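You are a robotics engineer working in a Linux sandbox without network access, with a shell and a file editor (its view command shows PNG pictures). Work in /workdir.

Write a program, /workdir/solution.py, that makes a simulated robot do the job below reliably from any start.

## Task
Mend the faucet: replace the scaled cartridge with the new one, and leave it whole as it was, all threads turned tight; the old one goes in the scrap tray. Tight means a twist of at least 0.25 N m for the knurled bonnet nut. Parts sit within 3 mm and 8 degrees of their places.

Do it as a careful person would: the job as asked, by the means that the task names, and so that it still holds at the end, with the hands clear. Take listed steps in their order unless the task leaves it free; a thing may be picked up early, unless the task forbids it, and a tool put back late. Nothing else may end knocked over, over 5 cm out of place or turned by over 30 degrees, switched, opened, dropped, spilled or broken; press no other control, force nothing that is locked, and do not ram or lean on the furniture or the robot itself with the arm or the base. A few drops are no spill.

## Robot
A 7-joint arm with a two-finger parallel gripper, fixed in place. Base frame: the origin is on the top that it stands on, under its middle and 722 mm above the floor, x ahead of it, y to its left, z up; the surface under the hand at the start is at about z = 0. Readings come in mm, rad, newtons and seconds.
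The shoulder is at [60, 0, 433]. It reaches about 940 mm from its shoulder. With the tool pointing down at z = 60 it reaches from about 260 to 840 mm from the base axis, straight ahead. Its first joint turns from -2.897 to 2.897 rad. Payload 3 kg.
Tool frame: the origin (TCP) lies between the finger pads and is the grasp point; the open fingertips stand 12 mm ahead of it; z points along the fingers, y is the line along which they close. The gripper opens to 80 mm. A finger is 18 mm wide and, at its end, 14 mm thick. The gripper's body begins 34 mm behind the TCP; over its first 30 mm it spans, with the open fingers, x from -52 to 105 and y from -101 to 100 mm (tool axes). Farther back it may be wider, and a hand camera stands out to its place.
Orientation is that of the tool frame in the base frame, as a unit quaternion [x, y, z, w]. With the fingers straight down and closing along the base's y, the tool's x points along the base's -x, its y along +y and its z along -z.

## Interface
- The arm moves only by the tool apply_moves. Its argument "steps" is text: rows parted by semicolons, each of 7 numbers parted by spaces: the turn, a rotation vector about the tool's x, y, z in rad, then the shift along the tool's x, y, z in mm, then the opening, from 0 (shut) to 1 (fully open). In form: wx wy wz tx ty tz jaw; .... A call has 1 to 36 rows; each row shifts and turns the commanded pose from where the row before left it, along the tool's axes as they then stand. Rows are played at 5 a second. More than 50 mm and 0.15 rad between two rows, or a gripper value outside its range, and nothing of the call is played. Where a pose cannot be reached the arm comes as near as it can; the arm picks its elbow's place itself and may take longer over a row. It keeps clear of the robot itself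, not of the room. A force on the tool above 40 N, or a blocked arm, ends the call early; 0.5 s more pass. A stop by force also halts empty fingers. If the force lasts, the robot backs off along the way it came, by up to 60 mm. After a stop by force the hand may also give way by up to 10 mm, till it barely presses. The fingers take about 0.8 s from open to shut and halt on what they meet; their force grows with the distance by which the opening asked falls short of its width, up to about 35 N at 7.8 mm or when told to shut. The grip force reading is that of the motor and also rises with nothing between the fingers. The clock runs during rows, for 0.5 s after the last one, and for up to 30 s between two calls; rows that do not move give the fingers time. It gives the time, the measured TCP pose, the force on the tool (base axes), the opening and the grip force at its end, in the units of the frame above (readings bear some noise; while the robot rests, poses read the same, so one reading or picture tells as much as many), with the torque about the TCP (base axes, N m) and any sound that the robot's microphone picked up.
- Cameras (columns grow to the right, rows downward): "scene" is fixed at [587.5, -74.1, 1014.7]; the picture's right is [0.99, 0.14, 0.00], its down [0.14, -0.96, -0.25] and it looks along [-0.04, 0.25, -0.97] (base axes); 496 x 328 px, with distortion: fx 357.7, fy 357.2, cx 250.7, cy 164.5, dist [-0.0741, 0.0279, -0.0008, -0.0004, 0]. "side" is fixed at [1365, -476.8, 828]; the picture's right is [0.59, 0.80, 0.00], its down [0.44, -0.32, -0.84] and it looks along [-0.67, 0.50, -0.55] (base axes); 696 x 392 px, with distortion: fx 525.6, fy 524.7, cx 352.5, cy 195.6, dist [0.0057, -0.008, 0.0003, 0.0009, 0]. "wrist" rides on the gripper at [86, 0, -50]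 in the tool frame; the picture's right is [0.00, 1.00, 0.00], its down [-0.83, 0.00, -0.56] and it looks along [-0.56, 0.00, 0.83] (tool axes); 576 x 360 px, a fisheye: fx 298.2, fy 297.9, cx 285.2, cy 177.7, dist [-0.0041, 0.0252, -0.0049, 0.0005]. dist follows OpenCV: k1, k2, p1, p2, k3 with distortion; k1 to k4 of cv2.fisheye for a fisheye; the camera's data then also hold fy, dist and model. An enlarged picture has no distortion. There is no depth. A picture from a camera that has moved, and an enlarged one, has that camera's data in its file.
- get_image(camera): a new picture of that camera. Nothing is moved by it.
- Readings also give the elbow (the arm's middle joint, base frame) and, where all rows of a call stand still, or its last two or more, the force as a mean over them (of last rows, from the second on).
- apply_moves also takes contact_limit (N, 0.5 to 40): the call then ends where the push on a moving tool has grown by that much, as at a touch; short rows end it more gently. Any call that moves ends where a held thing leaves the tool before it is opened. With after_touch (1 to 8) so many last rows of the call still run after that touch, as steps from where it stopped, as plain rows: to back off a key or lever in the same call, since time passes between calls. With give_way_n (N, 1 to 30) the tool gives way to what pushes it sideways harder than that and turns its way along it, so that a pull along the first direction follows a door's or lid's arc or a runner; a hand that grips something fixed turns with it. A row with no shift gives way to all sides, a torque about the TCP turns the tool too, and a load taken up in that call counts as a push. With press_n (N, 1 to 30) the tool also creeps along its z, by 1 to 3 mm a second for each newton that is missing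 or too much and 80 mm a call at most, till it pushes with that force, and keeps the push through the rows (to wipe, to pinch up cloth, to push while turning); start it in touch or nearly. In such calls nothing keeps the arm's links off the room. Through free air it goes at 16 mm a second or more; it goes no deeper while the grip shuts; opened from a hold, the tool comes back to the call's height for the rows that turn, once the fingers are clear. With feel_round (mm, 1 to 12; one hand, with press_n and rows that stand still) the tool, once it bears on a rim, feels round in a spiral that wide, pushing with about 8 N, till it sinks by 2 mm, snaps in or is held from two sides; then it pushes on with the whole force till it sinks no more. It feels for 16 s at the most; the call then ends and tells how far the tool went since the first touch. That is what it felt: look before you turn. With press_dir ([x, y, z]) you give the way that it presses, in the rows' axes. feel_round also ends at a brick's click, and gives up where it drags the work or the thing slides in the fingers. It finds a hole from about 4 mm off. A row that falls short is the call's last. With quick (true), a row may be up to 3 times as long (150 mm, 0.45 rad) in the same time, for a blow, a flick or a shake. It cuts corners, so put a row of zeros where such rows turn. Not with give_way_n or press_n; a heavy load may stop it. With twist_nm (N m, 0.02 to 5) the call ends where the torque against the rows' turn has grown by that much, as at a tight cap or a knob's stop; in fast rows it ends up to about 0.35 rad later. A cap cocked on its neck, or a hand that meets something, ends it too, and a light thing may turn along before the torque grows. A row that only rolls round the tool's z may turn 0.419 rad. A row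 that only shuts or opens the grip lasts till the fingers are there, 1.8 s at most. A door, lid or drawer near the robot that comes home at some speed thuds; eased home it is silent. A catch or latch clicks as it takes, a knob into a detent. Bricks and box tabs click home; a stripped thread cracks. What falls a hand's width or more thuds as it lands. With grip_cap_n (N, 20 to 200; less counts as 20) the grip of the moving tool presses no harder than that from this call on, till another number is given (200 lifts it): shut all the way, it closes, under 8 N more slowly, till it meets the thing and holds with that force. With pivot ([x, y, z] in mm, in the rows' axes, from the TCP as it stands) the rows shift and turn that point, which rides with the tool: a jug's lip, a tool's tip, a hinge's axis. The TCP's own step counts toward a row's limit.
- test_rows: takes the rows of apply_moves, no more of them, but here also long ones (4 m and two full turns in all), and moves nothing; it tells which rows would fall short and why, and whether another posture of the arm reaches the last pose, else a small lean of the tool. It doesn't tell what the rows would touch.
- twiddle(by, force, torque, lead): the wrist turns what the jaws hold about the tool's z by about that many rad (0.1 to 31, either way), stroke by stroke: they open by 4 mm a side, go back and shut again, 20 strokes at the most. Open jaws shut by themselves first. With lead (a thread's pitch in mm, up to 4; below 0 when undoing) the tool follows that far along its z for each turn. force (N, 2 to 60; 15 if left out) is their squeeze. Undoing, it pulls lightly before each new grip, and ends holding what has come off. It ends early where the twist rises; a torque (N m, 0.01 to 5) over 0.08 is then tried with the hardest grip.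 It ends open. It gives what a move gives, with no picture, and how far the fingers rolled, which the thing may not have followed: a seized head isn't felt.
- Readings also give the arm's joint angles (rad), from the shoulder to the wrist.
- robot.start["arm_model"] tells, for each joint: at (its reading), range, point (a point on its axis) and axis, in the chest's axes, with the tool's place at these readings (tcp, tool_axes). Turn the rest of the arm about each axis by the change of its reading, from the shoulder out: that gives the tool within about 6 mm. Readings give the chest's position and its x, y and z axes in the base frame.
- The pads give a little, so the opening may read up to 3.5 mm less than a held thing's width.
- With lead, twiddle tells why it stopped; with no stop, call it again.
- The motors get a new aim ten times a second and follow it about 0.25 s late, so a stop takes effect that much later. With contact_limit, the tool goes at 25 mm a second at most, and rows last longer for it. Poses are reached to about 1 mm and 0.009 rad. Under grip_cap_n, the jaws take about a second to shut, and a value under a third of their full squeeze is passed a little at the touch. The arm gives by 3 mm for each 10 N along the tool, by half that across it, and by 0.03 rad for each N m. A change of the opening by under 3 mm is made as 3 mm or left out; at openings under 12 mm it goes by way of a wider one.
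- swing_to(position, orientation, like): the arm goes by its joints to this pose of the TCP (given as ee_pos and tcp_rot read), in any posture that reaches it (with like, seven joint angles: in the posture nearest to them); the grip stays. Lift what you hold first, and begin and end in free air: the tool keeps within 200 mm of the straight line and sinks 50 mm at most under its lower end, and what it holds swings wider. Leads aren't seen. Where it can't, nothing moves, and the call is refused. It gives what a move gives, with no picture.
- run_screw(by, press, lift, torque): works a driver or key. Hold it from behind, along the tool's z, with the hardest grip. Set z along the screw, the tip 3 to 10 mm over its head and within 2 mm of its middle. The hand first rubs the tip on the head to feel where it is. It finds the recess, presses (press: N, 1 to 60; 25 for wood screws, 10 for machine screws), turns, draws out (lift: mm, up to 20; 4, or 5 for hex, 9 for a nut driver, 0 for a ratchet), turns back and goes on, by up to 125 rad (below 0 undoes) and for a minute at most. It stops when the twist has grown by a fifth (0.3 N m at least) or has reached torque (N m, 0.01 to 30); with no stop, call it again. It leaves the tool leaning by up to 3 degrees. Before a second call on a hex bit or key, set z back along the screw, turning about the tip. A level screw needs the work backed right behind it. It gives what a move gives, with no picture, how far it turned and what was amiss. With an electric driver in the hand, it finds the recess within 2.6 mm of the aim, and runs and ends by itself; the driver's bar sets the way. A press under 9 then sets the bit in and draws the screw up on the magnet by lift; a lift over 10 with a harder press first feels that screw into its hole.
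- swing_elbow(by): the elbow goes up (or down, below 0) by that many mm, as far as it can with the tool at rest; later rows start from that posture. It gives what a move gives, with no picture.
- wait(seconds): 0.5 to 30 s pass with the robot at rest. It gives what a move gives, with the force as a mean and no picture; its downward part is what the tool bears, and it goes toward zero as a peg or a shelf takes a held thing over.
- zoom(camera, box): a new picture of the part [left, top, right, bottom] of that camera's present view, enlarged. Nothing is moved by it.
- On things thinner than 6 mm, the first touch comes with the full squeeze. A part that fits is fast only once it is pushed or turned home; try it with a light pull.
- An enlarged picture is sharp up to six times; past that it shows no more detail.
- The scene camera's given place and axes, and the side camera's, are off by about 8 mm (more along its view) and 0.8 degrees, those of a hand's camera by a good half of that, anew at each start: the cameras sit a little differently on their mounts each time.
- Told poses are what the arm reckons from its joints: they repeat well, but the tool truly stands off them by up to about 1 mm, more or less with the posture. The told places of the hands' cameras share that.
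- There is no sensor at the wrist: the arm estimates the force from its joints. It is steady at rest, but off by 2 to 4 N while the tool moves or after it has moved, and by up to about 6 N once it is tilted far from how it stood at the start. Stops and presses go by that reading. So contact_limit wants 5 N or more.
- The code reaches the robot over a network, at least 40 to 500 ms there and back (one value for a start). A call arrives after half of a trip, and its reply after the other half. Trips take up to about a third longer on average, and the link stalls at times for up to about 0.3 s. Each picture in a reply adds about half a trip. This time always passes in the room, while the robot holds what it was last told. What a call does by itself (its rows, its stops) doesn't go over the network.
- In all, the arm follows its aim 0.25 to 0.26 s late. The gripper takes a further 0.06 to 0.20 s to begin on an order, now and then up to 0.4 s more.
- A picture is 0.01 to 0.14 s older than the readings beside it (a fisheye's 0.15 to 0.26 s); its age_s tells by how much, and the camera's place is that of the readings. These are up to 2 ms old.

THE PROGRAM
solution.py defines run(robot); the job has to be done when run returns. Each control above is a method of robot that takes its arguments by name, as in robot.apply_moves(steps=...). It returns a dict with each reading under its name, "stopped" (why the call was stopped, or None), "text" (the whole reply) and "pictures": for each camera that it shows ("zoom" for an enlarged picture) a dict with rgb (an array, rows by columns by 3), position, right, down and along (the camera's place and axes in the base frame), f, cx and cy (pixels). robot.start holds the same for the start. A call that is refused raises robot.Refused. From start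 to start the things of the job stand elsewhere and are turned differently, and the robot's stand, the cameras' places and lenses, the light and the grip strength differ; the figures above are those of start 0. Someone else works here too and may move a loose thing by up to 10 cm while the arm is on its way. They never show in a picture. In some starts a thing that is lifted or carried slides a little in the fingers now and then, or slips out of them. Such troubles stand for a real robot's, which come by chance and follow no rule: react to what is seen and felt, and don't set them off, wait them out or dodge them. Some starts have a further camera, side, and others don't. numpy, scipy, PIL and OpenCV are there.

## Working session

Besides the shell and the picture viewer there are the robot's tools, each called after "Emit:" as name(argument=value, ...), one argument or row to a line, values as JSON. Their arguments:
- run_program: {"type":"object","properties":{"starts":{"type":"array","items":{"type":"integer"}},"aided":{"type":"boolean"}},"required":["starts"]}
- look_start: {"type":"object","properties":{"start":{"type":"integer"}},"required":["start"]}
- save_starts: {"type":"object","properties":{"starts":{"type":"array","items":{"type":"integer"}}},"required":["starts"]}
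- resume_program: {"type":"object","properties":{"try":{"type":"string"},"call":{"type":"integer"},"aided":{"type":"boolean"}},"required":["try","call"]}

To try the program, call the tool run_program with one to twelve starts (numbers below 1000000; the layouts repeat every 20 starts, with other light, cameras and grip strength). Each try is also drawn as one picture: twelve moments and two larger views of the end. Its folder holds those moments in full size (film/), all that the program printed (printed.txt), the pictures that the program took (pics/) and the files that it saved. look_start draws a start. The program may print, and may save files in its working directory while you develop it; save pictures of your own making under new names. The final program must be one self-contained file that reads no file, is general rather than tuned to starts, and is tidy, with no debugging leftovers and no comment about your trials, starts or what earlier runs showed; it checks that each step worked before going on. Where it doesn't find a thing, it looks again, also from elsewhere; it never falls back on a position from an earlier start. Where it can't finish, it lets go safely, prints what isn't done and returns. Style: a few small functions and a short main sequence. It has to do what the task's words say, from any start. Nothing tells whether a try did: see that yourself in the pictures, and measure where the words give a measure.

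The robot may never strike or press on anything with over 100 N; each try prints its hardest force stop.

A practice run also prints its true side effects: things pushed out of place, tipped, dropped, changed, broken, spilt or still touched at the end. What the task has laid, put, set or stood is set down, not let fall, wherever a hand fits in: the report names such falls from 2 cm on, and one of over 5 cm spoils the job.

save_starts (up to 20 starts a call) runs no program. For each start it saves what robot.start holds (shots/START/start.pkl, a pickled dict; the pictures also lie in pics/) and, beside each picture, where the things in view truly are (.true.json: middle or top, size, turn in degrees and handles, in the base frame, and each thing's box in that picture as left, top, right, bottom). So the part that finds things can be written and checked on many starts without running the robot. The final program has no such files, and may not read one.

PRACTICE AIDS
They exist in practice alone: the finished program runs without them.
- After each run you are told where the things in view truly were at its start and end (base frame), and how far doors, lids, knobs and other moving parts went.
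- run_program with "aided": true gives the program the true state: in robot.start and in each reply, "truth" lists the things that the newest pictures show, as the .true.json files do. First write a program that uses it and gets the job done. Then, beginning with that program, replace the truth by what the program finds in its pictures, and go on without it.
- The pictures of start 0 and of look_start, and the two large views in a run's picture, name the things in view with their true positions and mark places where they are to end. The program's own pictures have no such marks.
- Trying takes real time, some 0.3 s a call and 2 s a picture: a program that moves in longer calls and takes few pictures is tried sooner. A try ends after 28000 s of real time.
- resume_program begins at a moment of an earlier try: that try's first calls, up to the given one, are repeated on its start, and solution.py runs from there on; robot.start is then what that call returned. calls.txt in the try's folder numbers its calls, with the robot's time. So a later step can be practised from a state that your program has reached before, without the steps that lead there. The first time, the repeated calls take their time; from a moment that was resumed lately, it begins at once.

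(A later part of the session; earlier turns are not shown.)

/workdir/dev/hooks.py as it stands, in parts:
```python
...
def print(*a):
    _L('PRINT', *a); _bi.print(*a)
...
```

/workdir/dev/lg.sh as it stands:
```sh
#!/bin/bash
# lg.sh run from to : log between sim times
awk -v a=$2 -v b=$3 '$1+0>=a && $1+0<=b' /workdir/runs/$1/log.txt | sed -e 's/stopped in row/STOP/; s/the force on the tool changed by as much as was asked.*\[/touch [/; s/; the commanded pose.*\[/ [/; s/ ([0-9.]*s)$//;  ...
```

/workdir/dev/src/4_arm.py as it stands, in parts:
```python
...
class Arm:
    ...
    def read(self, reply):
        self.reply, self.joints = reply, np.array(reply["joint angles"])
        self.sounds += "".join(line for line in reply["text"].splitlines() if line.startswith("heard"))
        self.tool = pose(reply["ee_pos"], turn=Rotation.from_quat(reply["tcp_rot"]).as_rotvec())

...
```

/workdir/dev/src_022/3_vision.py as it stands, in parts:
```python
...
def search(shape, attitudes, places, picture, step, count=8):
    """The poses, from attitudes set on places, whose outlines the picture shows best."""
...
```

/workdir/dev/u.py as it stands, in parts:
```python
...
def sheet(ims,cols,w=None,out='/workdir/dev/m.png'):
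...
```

```bash
cd /workdir; grep -H DROP runs/025_*/log.txt | sed 's/runs.025_start//; s/.log.txt//' | cut -c1-90; cat > dev/t.py <<'E'
exec(open('/workdir/dev/u.py').read())
ims=[]
for s in (53,55,60,61,63,64,66):
    f=sorted(glob.glob(f'/workdir/runs/025_start{s}/pics/*zoom.png'))
    ims.append(cv2.imread(f[-1]))
    print(s,f[-1][-12:], sorted(os.listdir(f'/workdir/runs/025_start{s}/film'))[-3:])
sheet(ims,4,380)
E
rm -f dev/m.png; python3 dev/t.py
```

```text
53:  84.1 c31 DROP lever [479.9, 289.9, 165.4]
53: 256.1 c105 DROP bonnet nut [404.3, 352.7, 54.6]
53: 364.5 c162 DROP new cartridge [521.0, 235.1, 147.2]
55: 311.3 c136 DROP new cartridge [312.2, 328.3, 162.4]
56: 344.6 c137 DROP new cartridge [298.4, 611.0, 92.4]
58: 275.4 c102 DROP scaled cartridge [397.7, 248.0, 105.4]
58: 320.9 c124 DROP scaled cartridge [390.9, 246.2, 96.1]
58: 464.7 c191 DROP new cartridge [649.2, 211.8, 108.2]
59: 102.7 c31 DROP lever [388.7, 312.7, 67.4]
59: 253.3 c89 DROP bonnet nut [457.4, 364.7, 46.4]
60: 324.5 c126 DROP scaled cartridge [603.6, 158.4, 160.4]
60: 497.3 c199 DROP bonnet nut [529.2, 163.3, 153.4]
61:  95.8 c31 DROP lever [284.9, 460.4, 111.3]
61: 240.1 c86 DROP bonnet nut [266.1, 440.7, 113.5]
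61: 305.8 c113 DROP scaled cartridge [253.8, 749.6, 97.1]
62: 506.7 c215 DROP lever [339.3, 393.6, 98.5]
63:  81.5 c30 DROP lever [525.9, 292.8, 115.2]
63: 241.7 c109 DROP bonnet nut [527.2, 278.5, 115.2]
64: 253.0 c108 DROP scaled cartridge [383.3, 468.4, 159.8]
65: 229.8 c81 DROP bonnet nut [486.0, -51.0, 92.3]
65: 552.3 c215 DROP bonnet nut [479.3, -82.7, 114.3]
66:  86.8 c31 DROP lever [473.9, 273.0, 71.9]
66: 206.2 c87 DROP bonnet nut [374.2, 363.5, 129.0]
53 457_zoom.png ['09_547s.png', '10_711s.png', '11_882s.png']
55 427_zoom.png ['09_513s.png', '10_676s.png', '11_818s.png']
60 386_zoom.png ['09_511s.png', '10_674s.png', '11_827s.png']
61 322_zoom.png ['09_479s.png', '10_609s.png', '11_739s.png']
63 304_zoom.png ['09_355s.png', '10_419s.png', '11_494s.png']
64 207_zoom.png ['09_282s.png', '10_334s.png', '11_372s.png']
66 282_zoom.png ['09_308s.png', '10_387s.png', '11_449s.png']
```

View /workdir/dev/m.png

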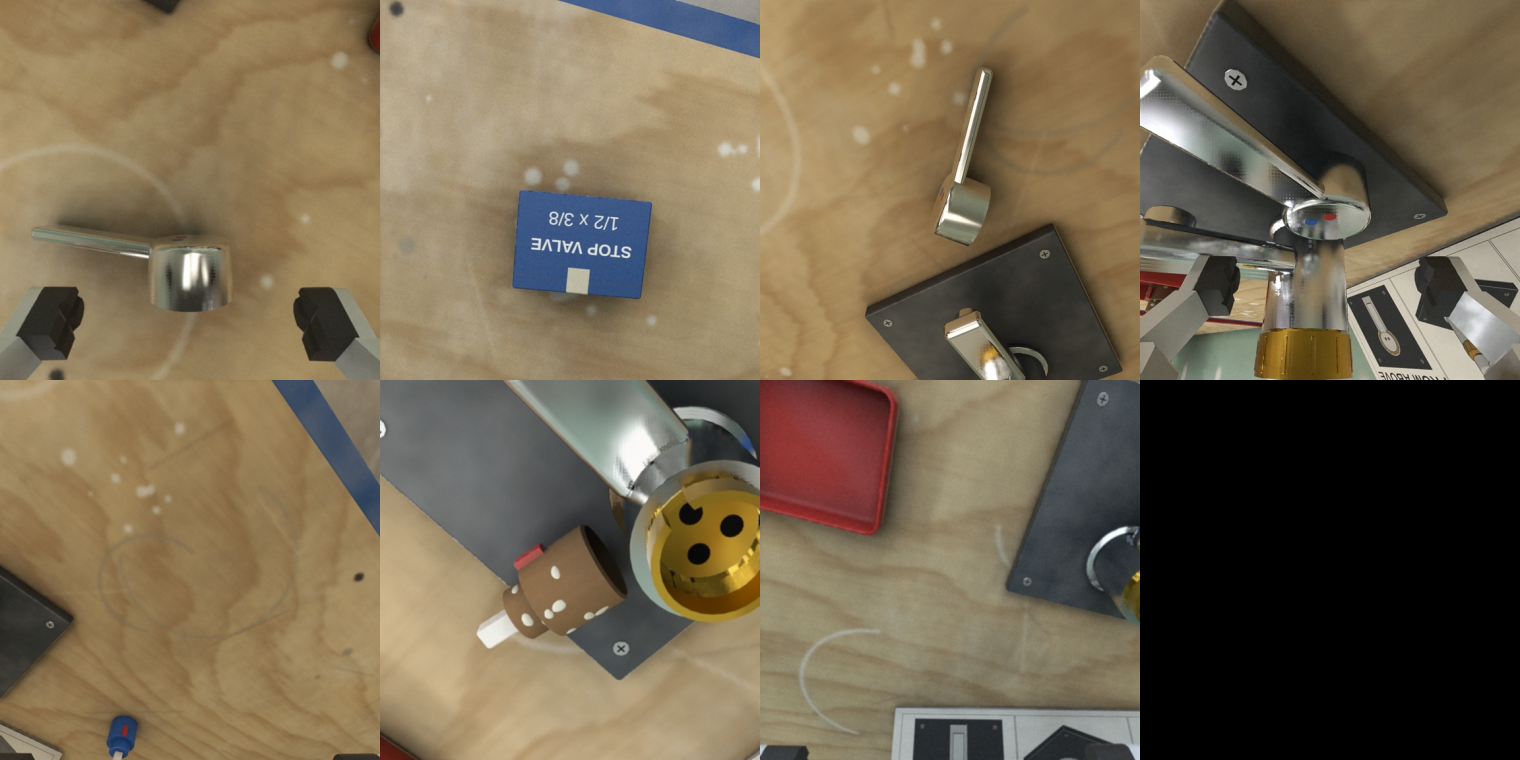

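```bash
cd /workdir; grep -n "lever\|PRINT\|STOP\|stopped" runs/025_start55/log.txt | grep -v "spot" | sed -e 's/stopped in row/STOP/; s/ ([0-9.]*s)$//' | cut -c1-170 | head -32; echo; grep -B4 -A3 "met something" runs/025_start55/log.txt | cut -c1-170
```

```text
30:  65.0 c20 refine lever n1 p1 [327.5, 350.7, 109.9] y45.4 t1.1 q0.76
32:  68.1 c22 refine lever n5 p2 [328.4, 350.3, 110.5] y45.1 t0.7 q0.72
33:  68.1 c22 refine lever n1 p2 [328.5, 350.2, 110.6] y45.1 t0.8 q0.71
34:  68.1 c22 refine lever n1 p2 [328.1, 350.5, 110.9] y45.3 t0.0 q0.72
36:  74.2 c26 refine lever n1 p1 [328.4, 350.7, 110.9] y44.9 t0.1 q0.70
38:  79.4 c29 take lever w44.0 hold [-0.0, 0.1, 15.2] h-90 l-0 hand [328.3, 350.8, 126.1] h-45 l-0 goal [478.5, 170.7, 0.0] y-30.0 t0.0
41:  90.8 c32   > {'contact_limit': 6} [478.6, 171.1, 14.8] h-120 l-0 w44.0 F [0.4, -0.3, 3.4] T [0.07, -0.04, 0.38] STOP 16: the force on the tool changed by as much as 
50: 110.8 c44   > {'contact_limit': 8} [327.9, 351.6, 128.0] h-30 l-0 w67.8 F [-0.3, 0.9, 2.2] T [-0.09, -0.15, 0.11] STOP 4: the force on the tool changed by as much as 
51: 110.8 c44 PRINT Mishap: the hand met something on its way to the bonnet nut.
69: 230.5 c94   > {'contact_limit': 6} [208.5, 409.9, 12.5] h-60 l1 w52.1 F [-0.2, -0.9, 1.5] T [0.03, 0.09, 0.23] STOP 15: the force on the tool changed by as much as wa
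90: 272.9 c116   > {'contact_limit': 6} [532.9, 528.8, 50.3] h-90 l-0 w23.0 F [0.8, 0.1, 2.2] T [-0.17, 0.18, 0.19] STOP 14: the force on the tool changed by as much as w
114: 313.9 c136 PRINT Mishap: the new cartridge slipped in the fingers.
133: 355.5 c161   > {'contact_limit': 10} [328.9, 350.5, 113.6] h-136 l0 w22.7 F [0.6, 0.3, 2.0] T [-0.18, 0.03, 0.36] STOP 16: the force on the tool changed by as much a
156: 397.7 c186   > {'contact_limit': 10} [330.3, 350.3, 111.5] h-75 l0 w51.8 F [1.9, 0.7, 0.5] T [-0.21, 0.12, 0.24] STOP 19: the force on the tool changed by as much as
157: 401.2 c187   > {'press_n': 10, 'feel_round': 3, 'press_dir': [-0.002805122100898256, -0.00037441672581577557, 0.9999959955430393]} [328.7, 351.0, 102.9] h-75 l0 w51.
158: 402.4 c188   > {'contact_limit': 6} [328.7, 351.0, 102.9] h-75 l0 w51.8 F [1.1, 1.9, 1.6] T [-0.07, 0.19, 0.23] STOP 2: the force on the tool changed by as much as w
171: 502.6 c222   > {'twist_nm': 0.35} [328.6, 350.6, 99.4] h-75 l-0 w51.8 F [1.2, -0.1, 4.1] T [-0.29, 0.84, -0.07] STOP 20: the torque grew by the amount asked; the com
183: 517.2 c232 refine lever n1 p1 [477.3, 169.5, -0.5] y-28.6 t3.0 q0.01
184: 517.2 c232 refine lever n8 p1 [395.1, 273.0, 21.2] y143.7 t96.3 q0.39
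187: 521.2 c234 refine lever n5 p2 [384.6, 282.0, 7.1] y144.5 t98.8 q0.34
188: 521.2 c234 refine lever n1 p2 [384.1, 282.8, 6.7] y143.9 t98.2 q0.35
190: 523.6 c236 refine lever n1 p1 [476.9, 171.3, -1.1] y2.4 t1.6 q0.01
191: 523.6 c236 refine lever n8 p1 [401.9, 284.4, 21.8] y-51.1 t95.6 q0.37
195: 529.9 c240 refine lever n5 p2 [399.6, 295.2, 10.5] y-60.2 t108.9 q0.26
196: 529.9 c240 refine lever n1 p2 [399.9, 295.2, 11.0] y-61.1 t110.9 q0.24
198: 532.0 c242 refine lever n1 p1 [479.6, 172.5, -1.9] y-1.9 t0.7 q0.01
199: 532.0 c242 refine lever n8 p1 [386.7, 280.2, 34.8] y-135.7 t82.1 q0.24
202: 539.4 c244 refine lever n1 p1 [478.9, 170.0, -0.7] y1.1 t1.9 q0.02
203: 539.4 c244 refine lever n8 p1 [417.5, 282.8, 35.2] y-141.9 t89.8 q0.27
206: 543.9 c246 refine lever n1 p1 [478.6, 171.0, -0.4] y0.0 t0.0 q0.00
207: 543.9 c246 refine lever n8 p1 [335.2, 359.6, 47.1] y70.1 t173.6 q0.57
211: 550.7 c250 refine lever n5 p2 [338.6, 362.6, 54.9] y2.5 t167.2 q0.40

 100.6 c38 refine bonnet nut n1 p2 [328.4, 351.1, 82.8] y60.0 t0.0 q0.91 (0.0s)
 106.0 c39 travel [328.4, 351.1, 138.3] h-30 l-0 q[1.0, 0.4, -0.1, 2.6, 0.1, 0.2, -1.8] (0.0s)
 108.0 c42 refine bonnet nut n1 p1 [328.3, 350.4, 82.8] y59.9 t0.0 q0.85 (0.0s)
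 110.8 c44   > {'contact_limit': 8} [327.9, 351.6, 128.0] h-30 l-0 w67.8 F [-0.3, 0.9, 2.2] T [-0.09, -0.15, 0.11] stopped in row 4: the force on the tool changed by as m
 110.8 c44 PRINT Mishap: the hand met something on its way to the bonnet nut.
 112.9 c45 travel [337.5, 346.0, 240.4] h-30 l0 q[1.0, 0.0, -0.1, 2.6, 0.0, 0.5, -1.7] (0.0s)
 112.9 c46 refine bonnet nut n1 p1 [328.3, 350.7, 83.6] y60.1 t0.2 q0.92 (0.0s)
 116.5 c47 travel [323.9, 341.5, 241.2] h-120 l0 q[1.0, 0.0, -0.1, 2.6, -0.0, 0.5, -0.1] (0.0s)
```

```bash
cd /workdir; grep  "lever" runs/025_start53/log.txt | grep -v "spot" | sed -e 's/ ([0-9.]*s)$//' | cut -c1-150 | sed -n '6,26p'; echo; grep  "lever" runs/025_start60/log.txt | grep -v "spot" | sed -e 's/ ([0-9.]*s)$//' | cut -c1-150 | sed -n '6,20p';
```

```text
  80.1 c29 take lever w43.6 hold [1.3, -1.2, 14.8] h60 l0 hand [520.4, 235.0, 126.9] h-119 l0 goal [341.4, 474.4, 0.0] y-150.0 t0.0
  84.1 c31 DROP lever [479.9, 289.9, 165.4]
  85.7 c31 PRINT Mishap: the lever slipped in the fingers.
  91.4 c36 refine lever n1 p1 [482.9, 289.6, 150.2] y-172.5 t4.7 q0.01
  91.4 c36 refine lever n8 p1 [566.8, 269.9, 44.7] y-28.4 t176.4 q0.72
  98.6 c40 refine lever n5 p2 [567.2, 270.0, 44.2] y53.9 t174.1 q0.64
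  98.6 c40 refine lever n1 p2 [567.1, 269.9, 44.3] y51.0 t174.4 q0.64
 100.3 c42 refine lever n1 p1 [568.5, 269.0, 47.2] y32.4 t176.2 q0.78
 103.8 c44 refine lever n5 p2 [567.0, 269.5, 44.3] y42.6 t174.0 q0.65
 103.8 c44 refine lever n1 p2 [567.0, 269.5, 44.3] y43.4 t174.0 q0.66
 116.4 c48 refine lever n1 p1 [566.6, 269.6, 44.4] y43.9 t174.0 q0.50
 122.1 c51 take lever w43.6 hold [1.3, -3.1, 4.2] h120 l140 hand [569.4, 271.9, 40.4] h26 l-38 goal [331.7, 491.3, 21.2] y-180.0 t77.0
 671.0 c298 refine lever n1 p1 [331.1, 490.4, 20.8] y-179.8 t75.6 q0.01
 671.0 c298 refine lever n8 p1 [389.7, 455.0, 33.3] y-16.7 t176.5 q0.75
 675.0 c300 refine lever n5 p2 [388.8, 454.5, 30.4] y-17.4 t175.9 q0.67
 675.0 c300 refine lever n1 p2 [388.8, 454.5, 30.3] y-17.1 t175.9 q0.66
 675.0 c300 take lever None
 690.0 c304 refine lever n1 p1 [388.8, 454.0, 30.2] y-19.6 t175.9 q0.78
 695.4 c307 take lever w43.6 hold [4.2, -0.2, 1.2] h-180 l150 hand [392.4, 451.8, 29.0] h-36 l-31 goal [331.4, 491.7, 21.7] y120.0 t87.0
 715.1 c315 refine lever n1 p1 [332.0, 494.1, 23.5] y119.6 t90.2 q0.14
 715.1 c315 refine lever n8 p1 [346.8, 492.2, 35.7] y170.5 t174.2 q0.29

  87.3 c29 take lever w43.9 hold [-0.9, -0.4, 14.8] h-90 l-0 hand [529.8, 163.9, 126.3] h-90 l-0 goal [500.3, -75.7, 0.0] y-60.0 t0.0
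  94.9 c31 PRINT Mishap: the lever slipped in the fingers.
 101.8 c36 refine lever n1 p1 [509.6, -4.2, 61.1] y-46.2 t4.3 q0.07
 101.8 c36 refine lever n8 p1 [487.7, 6.9, 24.2] y-67.3 t90.1 q0.55
 109.3 c40 refine lever n5 p2 [488.8, 7.3, 22.3] y-62.9 t90.0 q0.32
 109.3 c40 refine lever n1 p2 [488.8, 7.3, 22.3] y-62.2 t90.0 q0.32
 116.0 c42 refine lever n1 p1 [512.1, -5.8, 60.7] y4.0 t8.0 q0.01
 116.0 c42 refine lever n8 p1 [552.7, 77.7, 30.2] y-167.3 t98.9 q0.29
 131.3 c48 refine lever n5 p2 [548.8, 78.2, 39.1] y-167.2 t98.2 q0.24
 131.3 c48 refine lever n1 p2 [549.1, 78.0, 39.0] y-167.6 t98.1 q0.22
 136.4 c51 refine lever n1 p1 [511.6, -3.3, 59.9] y-1.4 t3.8 q0.06
 136.4 c51 refine lever n8 p1 [489.5, 7.3, 24.1] y-42.9 t90.8 q0.71
 144.0 c55 refine lever n5 p2 [488.6, 7.2, 22.4] y-43.4 t90.0 q0.56
 144.0 c55 refine lever n1 p2 [488.6, 7.2, 22.3] y-43.4 t90.0 q0.56
 677.6 c272 refine lever n1 p1 [489.0, 7.0, 23.7] y-42.7 t90.2 q0.68
```

```bash
cd /workdir; cat > dev/slips.py <<'E'
import glob,re,sys
for f in sorted(sum([glob.glob(f'/workdir/runs/{r}_*/log.txt') for r in sys.argv[1:]],[])):
    L=open(f).read().split('\n')
    for i,l in enumerate(L):
        if 'slipped in' in l and 'Stopped' not in l and not any('DROP' in x for x in L[i-3:i]):
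            name=re.search('the (.*) slipped',l)[1]
            tk=[x for x in L[:i] if ' take '+name in x and 'None' not in x][-1]
            st=[x for x in L[i-3:i] if 'left the tool' in x] or [L[i-1]]
            fnd=[x for x in L[i:] if 'refine '+name in x and ' p2 ' in x][:2]
            g=lambda x,k=0: re.findall(r'\[[-0-9., ]+\]',x)[k]
            print(f[14:26],name[:6],'take',tk.split()[0],g(tk,1),'slip',l.split()[0],g(st[-1]),(re.search('row (\d+)',st[-1]) or [0,'?'])[1],'->',' '.join(fnd[-1].split()[-7:-1]) if fnd else None)
E
python3 dev/slips.py 014 019 022 025 2>&1 | grep -v Warn
```

```text
  print(f[14:26],name[:6],'take',tk.split()[0],g(tk,1),'slip',l.split()[0],g(st[-1]),(re.search('row (\d+)',st[-1]) or [0,'?'])[1],'->',' '.join(fnd[-1].split()[-7:-1]) if fnd else None)
019_start42/ scaled take 227.7 [257.4, 492.1, 111.8] slip 232.2 [324.5, 550.2, 118.2] 7 -> [314.2, 534.1, 14.2] y39.4 t0.6 q0.74
019_start42/ scaled take 262.1 [314.8, 535.7, 64.0] slip 266.7 [412.4, 626.4, 97.4] 8 -> [388.9, 606.2, 0.2] y80.1 t0.3 q0.77
019_start42/ lever take 518.0 [406.8, 312.3, 14.4] slip 521.9 [360.0, 368.2, 79.2] 4 -> [387.1, 337.3, -1.4] y35.3 t1.1 q0.68
022_start47/ bonnet take 351.2 [179.1, 363.7, 16.4] slip 355.7 [207.5, 374.4, 105.6] 4 -> [187.2, 366.4, -0.1] y-28.8 t0.3 q0.88
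022_start54/ new ca take 257.0 [494.4, 352.6, 48.1] slip 260.9 [499.1, 340.4, 98.7] 5 -> [488.8, 353.0, 13.9] y4.5 t58.8 q0.80
022_start56/ lever take 87.9 [308.1, 498.1, 125.5] slip 92.7 [211.2, 507.8, 126.9] 7 -> [263.9, 431.7, 43.2] y37.8 t179.0 q0.78
022_start56/ bonnet take 355.9 [96.0, 498.2, 15.9] slip 360.3 [168.2, 497.5, 104.8] 5 -> [140.1, 501.0, -0.1] y-64.5 t0.3 q0.88
025_start56/ lever take 91.3 [308.1, 498.3, 126.1] slip 99.7 [26.0, 527.3, 43.4] 16 -> [93.3, 521.3, -0.7] y-104.5 t0.6 q0.71
025_start56/ bonnet take 138.7 [307.3, 498.2, 98.8] slip 242.4 [232.5, 489.5, 148.2] 6 -> [206.3, 507.4, 33.4] y72.3 t179.6 q0.80
025_start58/ scaled take 360.8 [435.9, 234.6, 45.4] slip 363.9 [436.2, 234.2, 63.2] 12 -> [476.8, 445.4, -0.5] y-92.2 t0.3 q0.80
025_start58/ bonnet take 548.6 [387.3, 385.4, 15.9] slip 556.3 [542.6, 257.6, 167.8] 12 -> [516.9, 283.8, 14.4] y-63.6 t0.4 q0.89
025_start60/ lever take 87.3 [529.8, 163.9, 126.3] slip 94.9 [508.9, -4.0, 75.1] 12 -> [488.8, 7.3, 22.3] y-62.2 t90.0 q0.32
025_start64/ lever take 82.4 [328.2, 420.6, 126.2] slip 88.5 [392.9, 341.2, 105.6] 7 -> [317.1, 250.2, -0.4] y91.1 t0.7 q0.72
025_start65/ bonnet take 465.8 [488.2, 43.4, 32.2] slip 470.7 [489.4, 41.4, 57.6] 17 -> [475.7, 47.5, 25.0] y36.6 t90.0 q0.79
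```

```bash
cd /workdir; for s in 53 55 56 58 59 60 61 62 65; do echo "$s: $(grep -A9 "twist_nm.*stopped" runs/025_start$s/log.txt | grep '>' | sed -E 's/.*(w[0-9.]+) F.* T \[[^,]*, [^,]*, ([-0-9.]*)\] (stopped in row [0-9]+)?.*/\1:\2 \3|/; s/stopped in row/S/' | tr -d '\n' | cut -c1-260)"; done; grep -h "twist_nm" runs/025_start55/log.txt | cut -c1-150
```

```text
53: w51.8:-0.08 S 20|w51.8:0.2 |w51.8:0.53 |w51.8:0.9 |
55: w51.8:-0.07 S 20|w51.8:0.77 |w51.8:0.84 |
56: w52.0:-0.35 S 21|w52.0:0.51 |w52.0:0.53 |
58: w52.0:-0.55 S 20|w52.0:0.13 |w52.0:-0.03 |w52.0:0.25 |w52.0:0.64 |w52.7:0.88 |
59: w51.8:-0.06 S 20|w51.8:0.61 |w51.8:0.63 |
60: w52.0:-0.69 S 20|w52.0:0.25 |w52.0:0.35 |w52.0:0.05 |w52.3:1.02 |w52.8:0.75 |
61: w51.8:-0.82 S 20|w52.2:-0.09 |w52.2:0.37 |w51.8:0.8 |w52.2:1.02 |
62: w52.0:-0.26 S 20|w52.0:0.41 |w52.0:0.4 |w52.0:0.85 |w52.5:0.33 |w53.0:0.31 |
65: w52.0:0.0 S 20|w52.0:0.61 |w52.0:0.67 |
 426.2 c199   > {'twist_nm': 0.35} [328.1, 350.4, 99.2] h165 l0 w52.1 F [1.7, -4.0, 1.3] T [0.02, 0.07, 0.33]  []
 445.9 c205   > {'twist_nm': 0.35} [328.7, 350.4, 99.1] h165 l0 w52.1 F [3.1, 0.4, 2.1] T [-0.2, 0.18, 0.31]  []
 465.2 c211   > {'twist_nm': 0.35} [328.0, 350.7, 99.5] h165 l0 w51.8 F [-2.1, -0.5, 2.9] T [-0.1, 0.25, 0.27]  []
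 486.4 c216   > {'twist_nm': 0.35} [328.6, 350.5, 99.5] h165 l0 w51.8 F [1.6, -0.3, 1.2] T [-0.1, 0.26, 0.27]  []
 502.6 c222   > {'twist_nm': 0.35} [328.6, 350.6, 99.4] h-75 l-0 w51.8 F [1.2, -0.1, 4.1] T [-0.29, 0.84, -0.07] stopped in row 20: the torque grew by
```

```bash
cd /workdir; cat > dev/t.py <<'E'
exec(open('/workdir/dev/u.py').read())
d='/workdir/runs/025_start55/'
print(sorted(os.listdir(d+'film')))
ims=[cv2.imread(f) for f in sorted(glob.glob(d+'film/*'))]
sheet(ims[2:11],3,520)
E
rm -f dev/m.png; python3 dev/t.py
```

```text
['00_0s.png', '01_38s.png', '02_83s.png', '03_113s.png', '04_148s.png', '05_184s.png', '06_253s.png', '07_318s.png', '08_398s.png', '09_513s.png', '10_676s.png', '11_818s.png']
```

View /workdir/dev/m.png

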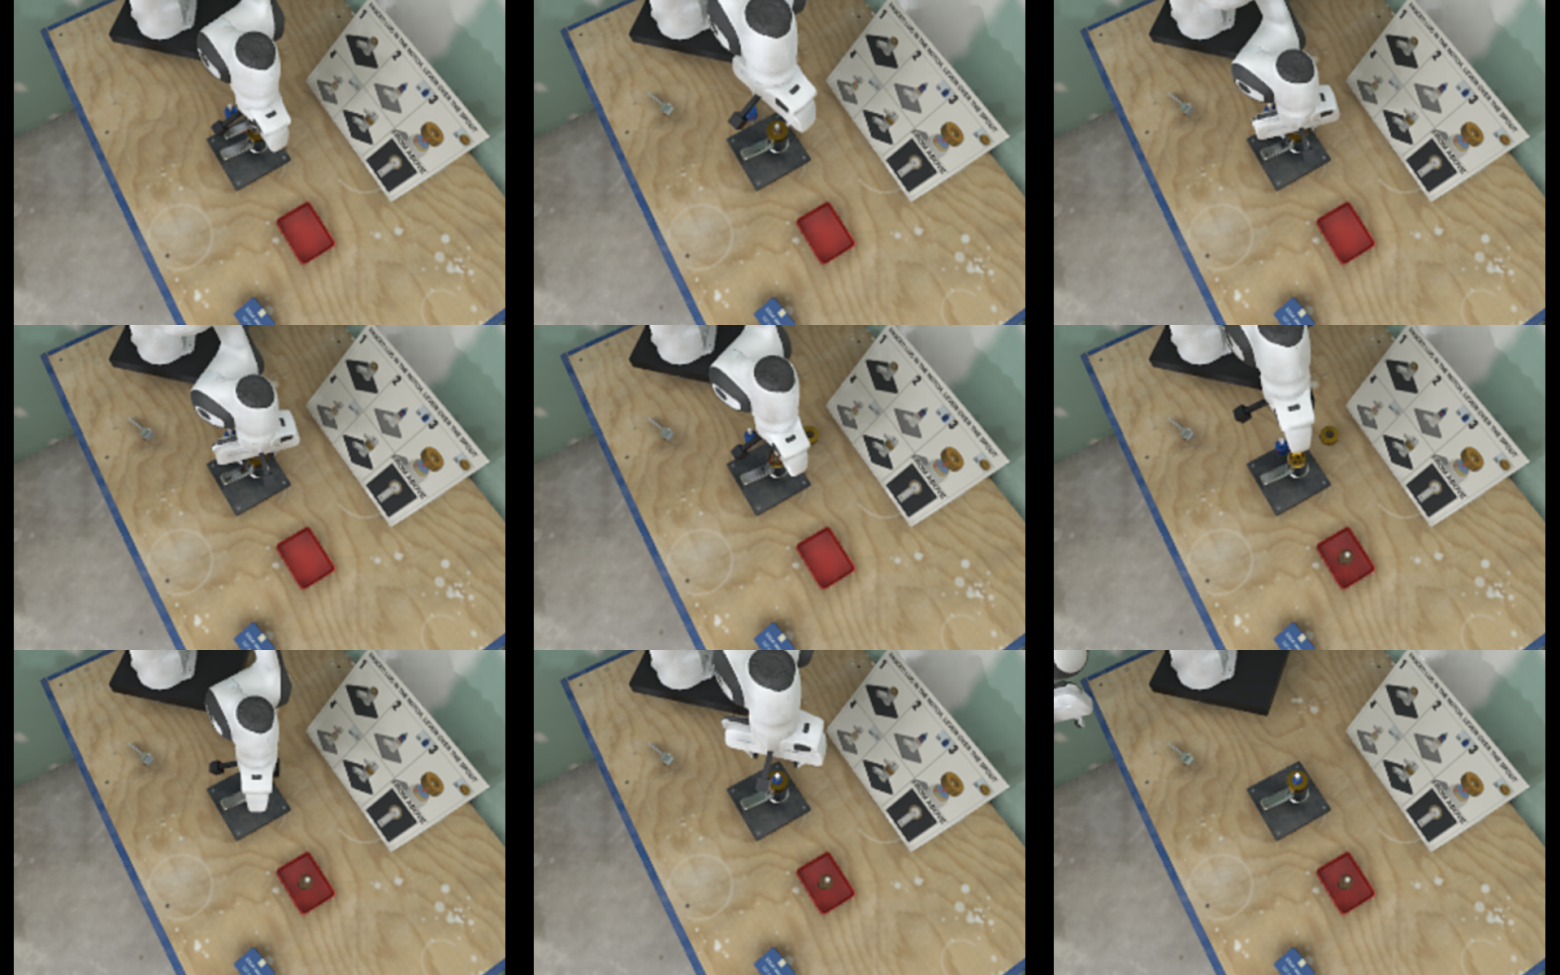

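```bash
cd /workdir; dev/lg.sh 025_start55 79 101 200; sed -n '29,38p' runs/025_start55/calls.txt | tr '\n' ';'; cat > solution.py <<'E'
import numpy as np, cv2
def run(robot):
    r=robot.start; print(r['ee_pos'], r['width'], r['ft_force'], r['torque'])
    def tr(tag):
        r=robot.get_image(camera='scene'); print(tag, r['clock'], r['width'], [(t.get('centre'), t.get('yaw'), t.get('tilt')) for t in r['truth'] if 'lever' in t['name']])
    robot.get_image(camera='wrist'); tr('held')
    robot.apply_moves(steps="0 0 0 0 0 0 0.725;0 0 0 0 0 0 0.725"); robot.get_image(camera='wrist'); tr('open')
    for i in range(3):
        robot.apply_moves(steps="0 0 0 0 0 -10 0.725;0 0 0 0 0 -10 0.725"); robot.get_image(camera='wrist'); tr('up')
E
```

```text
  79.4 c29 take lever w44.0 hold [-0.0, 0.1, 15.2] h-90 l-0 hand [328.3, 350.8, 126.1] h-45 l-0 goal [478.5, 170.7, 0.0] y-30.0 t0.0
  83.4 c30   > {} [328.2, 350.6, 150.0] h-45 l-0 w44.0 F [0.0, 0.3, 0.6] T [-0.03, -0.06, 0.09]  ['heard: pop']
  87.1 c31 travel [478.6, 170.8, 35.2] h-120 l-0 q[0.5, 0.7, -0.0, 2.4, 0.4, 0.1, -0.9]
  90.8 c32   > {'contact_limit': 6} [478.6, 171.1, 14.8] h-120 l-0 w44.0 F [0.4, -0.3, 3.4] T [0.07, -0.04, 0.38] STOP 16: touch []
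  97.0 c35 travel [329.3, 340.5, 240.7] h-90 l0 q[1.0, 0.0, -0.1, 2.6, 0.0, 0.5, -0.7]
  97.0 c36 refine bonnet nut n1 p1 [328.3, 350.0, 85.0] y52.7 t0.0 q0.68
 100.6 c37 travel [338.5, 350.8, 242.6] h0 l0 q[0.9, 0.1, 0.0, 2.6, 0.0, 0.5, -2.2]
 100.6 c38 refine bonnet nut n5 p2 [328.4, 351.2, 82.8] y59.9 t0.2 q0.91
 100.6 c38 refine bonnet nut n1 p2 [328.4, 351.2, 82.8] y60.0 t0.2 q0.91
 100.6 c38 refine bonnet nut n1 p2 [328.4, 351.1, 82.8] y60.0 t0.0 q0.91
29 79.4 s apply_moves;30 83.4 s apply_moves;31 87.1 s apply_moves;32 90.8 s apply_moves;33 92.2 s apply_moves;34 93.7 s apply_moves;35 97.0 s apply_moves;36 97.1 s zoom;37 100.6 s apply_moves;38 100.7 s zoom;
```

Emit:
resume_program(
  try="runs/025_start55",
  call=32,
  aided=true,
)

```text
start 55: the program crashed; ended at 91 s after 2 calls; force stops 0; side effects: wj lever is still touched; picture: runs/026_start55/film.png
truly, at the start (base frame, mm): new cartridge middle [262.0, 256.0, 32.0], turned 116.0 degrees; knurled bonnet nut middle [329.0, 350.0, 93.0], turned 45.0 degrees; faucet lever middle [352.0, 327.0, 129.0], turned 45.0 degrees; scrap tray top [534.0, 527.0, 4.0], turned 45.0 degrees
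truly, at the end (base frame, mm): new cartridge middle [262.0, 256.0, 32.0], turned 116.0 degrees; knurled bonnet nut middle [329.0, 350.0, 93.0], turned 45.0 degrees; faucet lever middle [462.0, 142.0, 18.0], turned -30.0 degrees; scaled cartridge middle [330.0, 349.0, 98.0], turned 45.0 degrees; scrap tray top [534.0, 527.0, 4.0], turned 45.0 degrees; scrap tray middle [534.0, 527.0, 14.0], turned 45.0 degrees; valve box middle [760.0, 456.0, 25.0], turned 55.0 degrees
[478.5, 171.2, 15.0] 44.0 [0.4, -0.3, 3.4] [0.07, -0.04, 0.38]
Traceback (most recent call last):
  File "solution.py", line 6, in run
    robot.get_image(camera='wrist'); tr('held')
                                     ~~^^^^^^^^
  File "solution.py", line 5, in tr
    r=robot.get_image(camera='scene'); print(tag, r['clock'], r['width'], [(t.get('centre'), t.get('yaw'), t.get('tilt')) for t in r['truth'] if 'lever' in t['name']])
                                                  ~^^^^^^^^^
KeyError: 'clock'
```

```bash
cd /workdir; cat > solution.py <<'E'
import numpy as np, cv2
def run(robot):
    def tr(tag):
        r=robot.get_image(camera='scene'); print(tag, [(t.get('centre'), t.get('yaw'), t.get('tilt')) for t in r['truth'] if 'lever' in t['name']])
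    robot.get_image(camera='wrist'); tr('held')
    robot.apply_moves(steps="0 0 0 0 0 0 0.725;0 0 0 0 0 0 0.725"); robot.get_image(camera='wrist'); tr('open')
    for i in range(3):
        robot.apply_moves(steps="0 0 0 0 0 -10 0.725;0 0 0 0 0 -10 0.725"); robot.get_image(camera='wrist'); tr('up')
    for i in range(3):
        robot.wait(seconds=3); tr('wait')
E
```

```text
(no output)
```

Emit:
resume_program(
  try="runs/025_start55",
  call=32,
  aided=true,
)

```text
start 55: the program ran to its end; ended at 108 s after 20 calls; force stops 0; side effects: wj lever is still touched; picture: runs/027_start55/film.png
truly, at the start (base frame, mm): new cartridge middle [262.0, 256.0, 32.0], turned 116.0 degrees; knurled bonnet nut middle [329.0, 350.0, 93.0], turned 45.0 degrees; faucet lever middle [352.0, 327.0, 129.0], turned 45.0 degrees; scrap tray top [534.0, 527.0, 4.0], turned 45.0 degrees
truly, at the end (base frame, mm): new cartridge middle [262.0, 256.0, 32.0], turned 116.0 degrees; knurled bonnet nut middle [329.0, 350.0, 93.0], turned 45.0 degrees; faucet lever middle [456.0, 145.0, 78.0], turned -30.0 degrees; scaled cartridge middle [330.0, 349.0, 98.0], turned 45.0 degrees; scrap tray top [534.0, 527.0, 4.0], turned 45.0 degrees; scrap tray middle [534.0, 527.0, 14.0], turned 45.0 degrees; valve box middle [760.0, 456.0, 25.0], turned 55.0 degrees
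held [([462.0, 142.0, 18.0], -30.0, 0)]
open [([456.0, 145.0, 18.0], -30.0, 1)]
up [([456.0, 145.0, 38.0], -30.0, 0)]
up [([456.0, 145.0, 58.0], -30.0, 0)]
up [([456.0, 145.0, 78.0], -30.0, 0)]
wait [([456.0, 145.0, 78.0], -30.0, 0)]
wait [([456.0, 145.0, 78.0], -30.0, 0)]
wait [([456.0, 145.0, 78.0], -30.0, 0)]
```

```bash
cd /workdir; cat > dev/t.py <<'E'
exec(open('/workdir/dev/u.py').read())
fs=sorted(glob.glob('/workdir/runs/027_start55/pics/*wrist.png')); print([f[-14:] for f in fs])
ims=[cv2.resize(cv2.imread(f)[130:360,150:430],None,fx=1.8,fy=1.8) for f in (fs[-5],fs[-4],fs[-1])]
sheet(ims,3)
E
rm -f dev/m.png; python3 dev/t.py
```

```text
['/044_wrist.png', '/047_wrist.png', '/050_wrist.png', '/053_wrist.png', '/056_wrist.png']
```

View /workdir/dev/m.png

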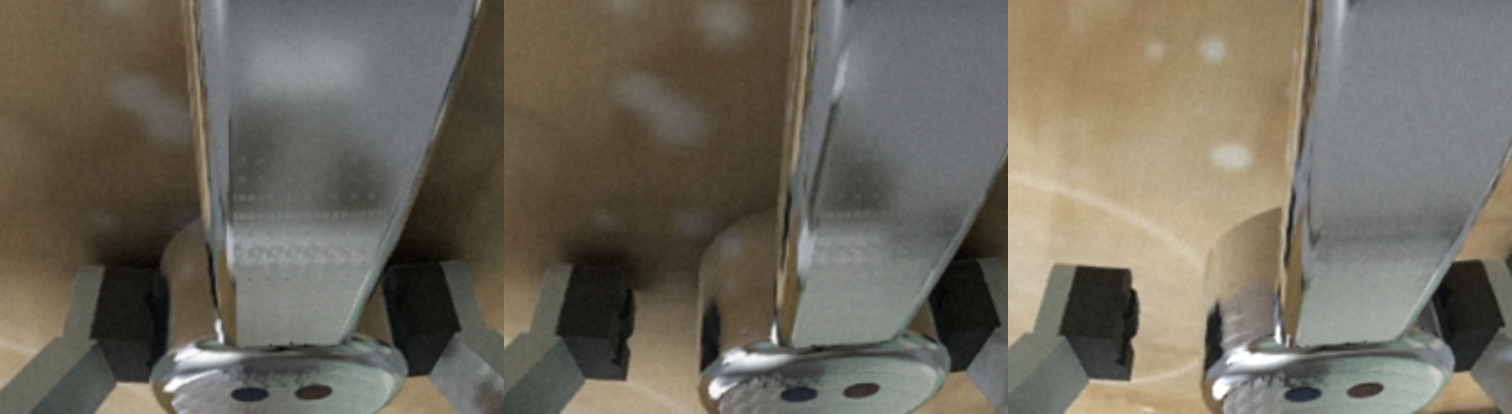

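```bash
cd /workdir; cat > solution.py <<'E'
import numpy as np, cv2
def run(robot):
    def tr(tag):
        r=robot.get_image(camera='scene'); print(tag, [(t.get('centre'), t.get('yaw'), t.get('tilt')) for t in r['truth'] if 'lever' in t['name']])
    def mv(tag,*rows):
        r=robot.apply_moves(steps=';'.join(' '.join(map(str,x)) for x in rows)); tr(f"{tag} w{r['width']} g{r['grip_force']} F{r['ft_force']}")
    S=lambda j:(0,0,0,0,0,0,j)
    mv('open58',S(.725),S(.725))
    mv('open80',S(1),S(1),S(1))
    mv('up5',(0,0,0,0,0,-5,1),S(1))
    mv('down',(0,0,0,0,0,5,1),S(1))
    mv('press',(0,0,0,0,0,2,1),S(1))
    mv('up7',(0,0,0,0,0,-7,1),S(1))
    mv('down',(0,0,0,0,0,5,1),S(1))
    mv('shut',S(0),S(0),S(0))
    mv('open',S(.8),S(.8),S(.8))
    mv('up5',(0,0,0,0,0,-5,.8),S(.8))
E
```

```text
(no output)
```

Emit:
resume_program(
  try="runs/025_start55",
  call=32,
  aided=true,
)

```text
start 55: the program ran to its end; ended at 105 s after 20 calls; force stops 0; side effects: wj lever is still touched; picture: runs/028_start55/film.png
truly, at the start (base frame, mm): new cartridge middle [262.0, 256.0, 32.0], turned 116.0 degrees; knurled bonnet nut middle [329.0, 350.0, 93.0], turned 45.0 degrees; faucet lever middle [352.0, 327.0, 129.0], turned 45.0 degrees; scrap tray top [534.0, 527.0, 4.0], turned 45.0 degrees
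truly, at the end (base frame, mm): new cartridge middle [262.0, 256.0, 32.0], turned 116.0 degrees; knurled bonnet nut middle [329.0, 350.0, 93.0], turned 45.0 degrees; faucet lever middle [453.0, 146.0, 23.0], turned -30.0 degrees; scaled cartridge middle [330.0, 349.0, 98.0], turned 45.0 degrees; scrap tray top [534.0, 527.0, 4.0], turned 45.0 degrees; scrap tray middle [534.0, 527.0, 14.0], turned 45.0 degrees; valve box middle [760.0, 456.0, 25.0], turned 55.0 degrees
open58 w57.7 g0.1 F[0.2, -0.5, 1.2] [([456.0, 145.0, 18.0], -30.0, 0)]
open80 w79.8 g0.2 F[0.2, 0.3, 1.6] [([446.0, 151.0, 18.0], -30.0, 0)]
up5 w79.8 g0.0 F[0.5, 0.1, -1.1] [([446.0, 150.0, 23.0], -30.0, 0)]
down w79.8 g0.1 F[0.6, 0.2, 0.3] [([446.0, 151.0, 18.0], -30.0, 0)]
press w79.8 g0.1 F[-0.1, -0.7, 6.0] [([446.0, 151.0, 18.0], -29.0, 0)]
up7 w79.8 g0.1 F[0.7, 0.3, 0.1] [([446.0, 151.0, 23.0], -30.0, 0)]
down w79.8 g0.1 F[1.1, -0.5, 1.2] [([446.0, 151.0, 18.0], -30.0, 0)]
shut w44.0 g42.1 F[1.1, -0.5, 1.1] [([462.0, 141.0, 18.0], -30.0, 0)]
open w63.8 g0.0 F[0.9, -1.0, 1.0] [([453.0, 146.0, 18.0], -30.0, 0)]
up5 w63.8 g0.1 F[1.0, 0.6, -0.2] [([453.0, 146.0, 23.0], -30.0, 0)]
```

```bash
cd /workdir; cat > solution.py <<'E'
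import numpy as np, cv2
def run(robot):
    def tr(tag):
        r=robot.get_image(camera='scene'); print(tag, [(t.get('centre'), t.get('yaw'), t.get('tilt')) for t in r['truth'] if 'lever' in t['name']])
    def mv(tag,*rows):
        r=robot.apply_moves(steps=';'.join(' '.join(map(str,x)) for x in rows)); tr(f"{tag} w{r['width']} g{r['grip_force']} F{r['ft_force']} {r['ee_pos']}")
    S=lambda j:(0,0,0,0,0,0,j)
    tr('start')
    mv('open58',S(.725),S(.725))
    mv('open80',S(1),S(1),S(1))
E
```

```text
(no output)
```

Emit:
resume_program(
  try="runs/025_start55",
  call=31,
  aided=true,
)

```text
start 55: the program ran to its end; ended at 90 s after 5 calls; force stops 0; side effects: wj lever is still touched; picture: runs/029_start55/film.png
truly, at the start (base frame, mm): new cartridge middle [262.0, 256.0, 32.0], turned 116.0 degrees; knurled bonnet nut middle [329.0, 350.0, 93.0], turned 45.0 degrees; faucet lever middle [352.0, 327.0, 129.0], turned 45.0 degrees; scrap tray top [534.0, 527.0, 4.0], turned 45.0 degrees
truly, at the end (base frame, mm): new cartridge middle [262.0, 256.0, 32.0], turned 116.0 degrees; knurled bonnet nut middle [329.0, 350.0, 93.0], turned 45.0 degrees; faucet lever middle [446.0, 151.0, 39.0], turned -30.0 degrees; scaled cartridge middle [330.0, 349.0, 98.0], turned 45.0 degrees; scrap tray top [534.0, 527.0, 4.0], turned 45.0 degrees; scrap tray middle [534.0, 527.0, 14.0], turned 45.0 degrees; valve box middle [760.0, 456.0, 25.0], turned 55.0 degrees
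start [([462.0, 142.0, 39.0], -30.0, 0)]
open58 w58.0 g0.1 F[1.4, 0.0, -0.1] [478.4, 171.2, 35.7] [([456.0, 145.0, 39.0], -30.0, 0)]
open80 w79.8 g0.0 F[1.8, 0.0, -0.2] [478.5, 171.3, 35.2] [([446.0, 151.0, 39.0], -30.0, 0)]
```

Emit:
resume_program(
  try="runs/025_start55",
  call=29,
  aided=true,
)

```text
start 55: the program ran to its end; ended at 83 s after 5 calls; force stops 0; side effects: none; picture: runs/030_start55/film.png
truly, at the start (base frame, mm): new cartridge middle [262.0, 256.0, 32.0], turned 116.0 degrees; knurled bonnet nut middle [329.0, 350.0, 93.0], turned 45.0 degrees; faucet lever middle [352.0, 327.0, 129.0], turned 45.0 degrees; scrap tray top [534.0, 527.0, 4.0], turned 45.0 degrees
truly, at the end (base frame, mm): new cartridge middle [262.0, 256.0, 32.0], turned 116.0 degrees; knurled bonnet nut middle [329.0, 350.0, 93.0], turned 45.0 degrees; faucet lever middle [352.0, 327.0, 129.0], turned 45.0 degrees; scrap tray top [534.0, 527.0, 4.0], turned 45.0 degrees; scrap tray middle [534.0, 527.0, 14.0], turned 45.0 degrees; faucet leaflet middle [181.0, 650.0, 133.0], turned 45.0 degrees
start [([352.0, 327.0, 129.0], 45.0, 0)]
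open58 w58.0 g0.1 F[1.0, 0.5, 1.5] [328.2, 350.9, 126.3] [([352.0, 327.0, 129.0], 45.0, 0)]
open80 w79.8 g0.1 F[1.1, 0.5, 1.4] [328.3, 350.9, 126.2] [([352.0, 327.0, 129.0], 45.0, 0)]
```

```bash
cd /workdir; cat > dev/t.py <<'E'
exec(open('/workdir/dev/u.py').read())
fs=sorted(glob.glob('/workdir/runs/025_start55/pics/*zoom.png'))
fs=[f for f in fs if 30<int(f[-12:-9])<66]; print([f[-12:] for f in fs])
sheet([cv2.imread(f) for f in fs[:6]],6,260)
E
rm -f dev/m.png; python3 dev/t.py
```

```text
['033_zoom.png', '047_zoom.png', '049_zoom.png', '054_zoom.png', '059_zoom.png', '061_zoom.png']
```

View /workdir/dev/m.png

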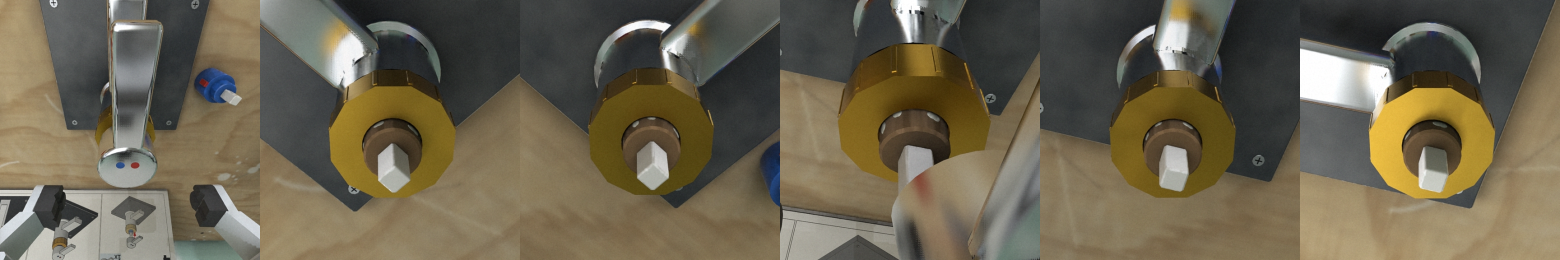

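Emit:
resume_program(
  try="runs/025_start55",
  call=30,
  aided=true,
)

```text
start 55: the program ran to its end; ended at 87 s after 5 calls; force stops 0; side effects: wj lever is still touched; picture: runs/031_start55/film.png
truly, at the start (base frame, mm): new cartridge middle [262.0, 256.0, 32.0], turned 116.0 degrees; knurled bonnet nut middle [329.0, 350.0, 93.0], turned 45.0 degrees; faucet lever middle [352.0, 327.0, 129.0], turned 45.0 degrees; scrap tray top [534.0, 527.0, 4.0], turned 45.0 degrees
truly, at the end (base frame, mm): new cartridge middle [262.0, 256.0, 32.0], turned 116.0 degrees; knurled bonnet nut middle [329.0, 350.0, 93.0], turned 45.0 degrees; faucet lever middle [339.0, 314.0, 153.0], turned 45.0 degrees; scaled cartridge middle [330.0, 349.0, 98.0], turned 45.0 degrees; scrap tray top [534.0, 527.0, 4.0], turned 45.0 degrees; scrap tray middle [534.0, 527.0, 14.0], turned 45.0 degrees; faucet leaflet middle [181.0, 650.0, 133.0], turned 45.0 degrees
start [([352.0, 327.0, 153.0], 45.0, 0)]
open58 w58.0 g0.1 F[0.2, 0.2, 0.9] [327.9, 350.8, 149.7] [([347.0, 322.0, 153.0], 45.0, 0)]
open80 w79.8 g0.1 F[0.7, -0.2, 0.7] [327.9, 350.8, 150.2] [([339.0, 314.0, 153.0], 45.0, 0)]
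```

```bash
cd /workdir; cat > solution.py <<'E'
import numpy as np, cv2
def run(robot):
    def tr(tag):
        r=robot.get_image(camera='scene'); print(tag, [(t.get('centre'), t.get('yaw'), t.get('tilt')) for t in r['truth'] if 'lever' in t['name']])
    def mv(tag,*rows):
        r=robot.apply_moves(steps=';'.join(' '.join(map(str,x)) for x in rows)); tr(f"{tag} w{r['width']} F{r['ft_force']} {r['ee_pos']}")
    S=(0,0,0,0,0,0,1)
    mv('open80',S,S,S)
    for d in range(3): mv('press',(0,0,0,0,0,2.5,1),S,S)
    mv('up',(0,0,0,0,0,-6,1),(0,0,0,0,0,-6,1),S)
    mv('down',(0,0,0,0,0,5,1),S)
    mv('tilt+',(0,.08,0,0,0,0,1),(0,.08,0,0,0,0,1),S)
    mv('tilt-',*[(0,-.08,0,0,0,0,1)]*4,S)
    mv('back',(0,.08,0,0,0,0,1),(0,.08,0,0,0,0,1),S)
    mv('up',(0,0,0,0,0,-5,1),S)
E
```

```text
(no output)
```

Emit:
resume_program(
  try="runs/025_start55",
  call=32,
  aided=true,
)

```text
start 55: the program ran to its end; ended at 105 s after 20 calls; force stops 1, the hardest at 40 N; side effects: wj lever is still touched; picture: runs/032_start55/film.png
truly, at the start (base frame, mm): new cartridge middle [262.0, 256.0, 32.0], turned 116.0 degrees; knurled bonnet nut middle [329.0, 350.0, 93.0], turned 45.0 degrees; faucet lever middle [352.0, 327.0, 129.0], turned 45.0 degrees; scrap tray top [534.0, 527.0, 4.0], turned 45.0 degrees
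truly, at the end (base frame, mm): new cartridge middle [262.0, 256.0, 32.0], turned 116.0 degrees; knurled bonnet nut middle [329.0, 350.0, 93.0], turned 45.0 degrees; faucet lever middle [446.0, 151.0, 23.0], turned -30.0 degrees; scaled cartridge middle [330.0, 349.0, 98.0], turned 45.0 degrees; scrap tray top [534.0, 527.0, 4.0], turned 45.0 degrees; scrap tray middle [534.0, 527.0, 14.0], turned 45.0 degrees; valve box middle [760.0, 456.0, 25.0], turned 55.0 degrees
open80 w79.8 F[0.3, -0.2, 0.9] [478.6, 171.2, 14.8] [([446.0, 151.0, 18.0], -30.0, 0)]
press w79.8 F[-0.6, -1.1, 6.5] [478.7, 171.2, 14.5] [([446.0, 151.0, 18.0], -29.0, 0)]
press w80.1 F[-1.9, -1.9, 12.1] [479.0, 171.2, 14.0] [([446.0, 151.0, 18.0], -29.0, 0)]
press w80.1 F[-4.7, -2.5, 20.4] [479.0, 171.2, 13.7] [([446.0, 151.0, 18.0], -29.0, 0)]
up w79.8 F[0.9, -0.1, 0.3] [478.6, 171.3, 18.5] [([446.0, 151.0, 22.0], -30.0, 0)]
down w79.8 F[-0.3, -0.3, 1.2] [477.6, 171.2, 15.8] [([446.0, 151.0, 18.0], -30.0, 0)]
tilt+ w80.1 F[-1.1, -0.2, 7.4] [478.1, 171.6, 16.1] [([447.0, 152.0, 26.0], -29.0, 10)]
tilt- w80.1 F[0.0, 0.7, 6.5] [478.5, 171.8, 16.3] [([446.0, 151.0, 17.0], -30.0, 9)]
back w79.8 F[1.3, -1.2, 2.6] [478.5, 171.2, 14.6] [([446.0, 151.0, 18.0], -30.0, 1)]
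up w79.8 F[1.5, 0.6, -1.4] [478.1, 171.2, 19.3] [([446.0, 151.0, 23.0], -30.0, 1)]
```

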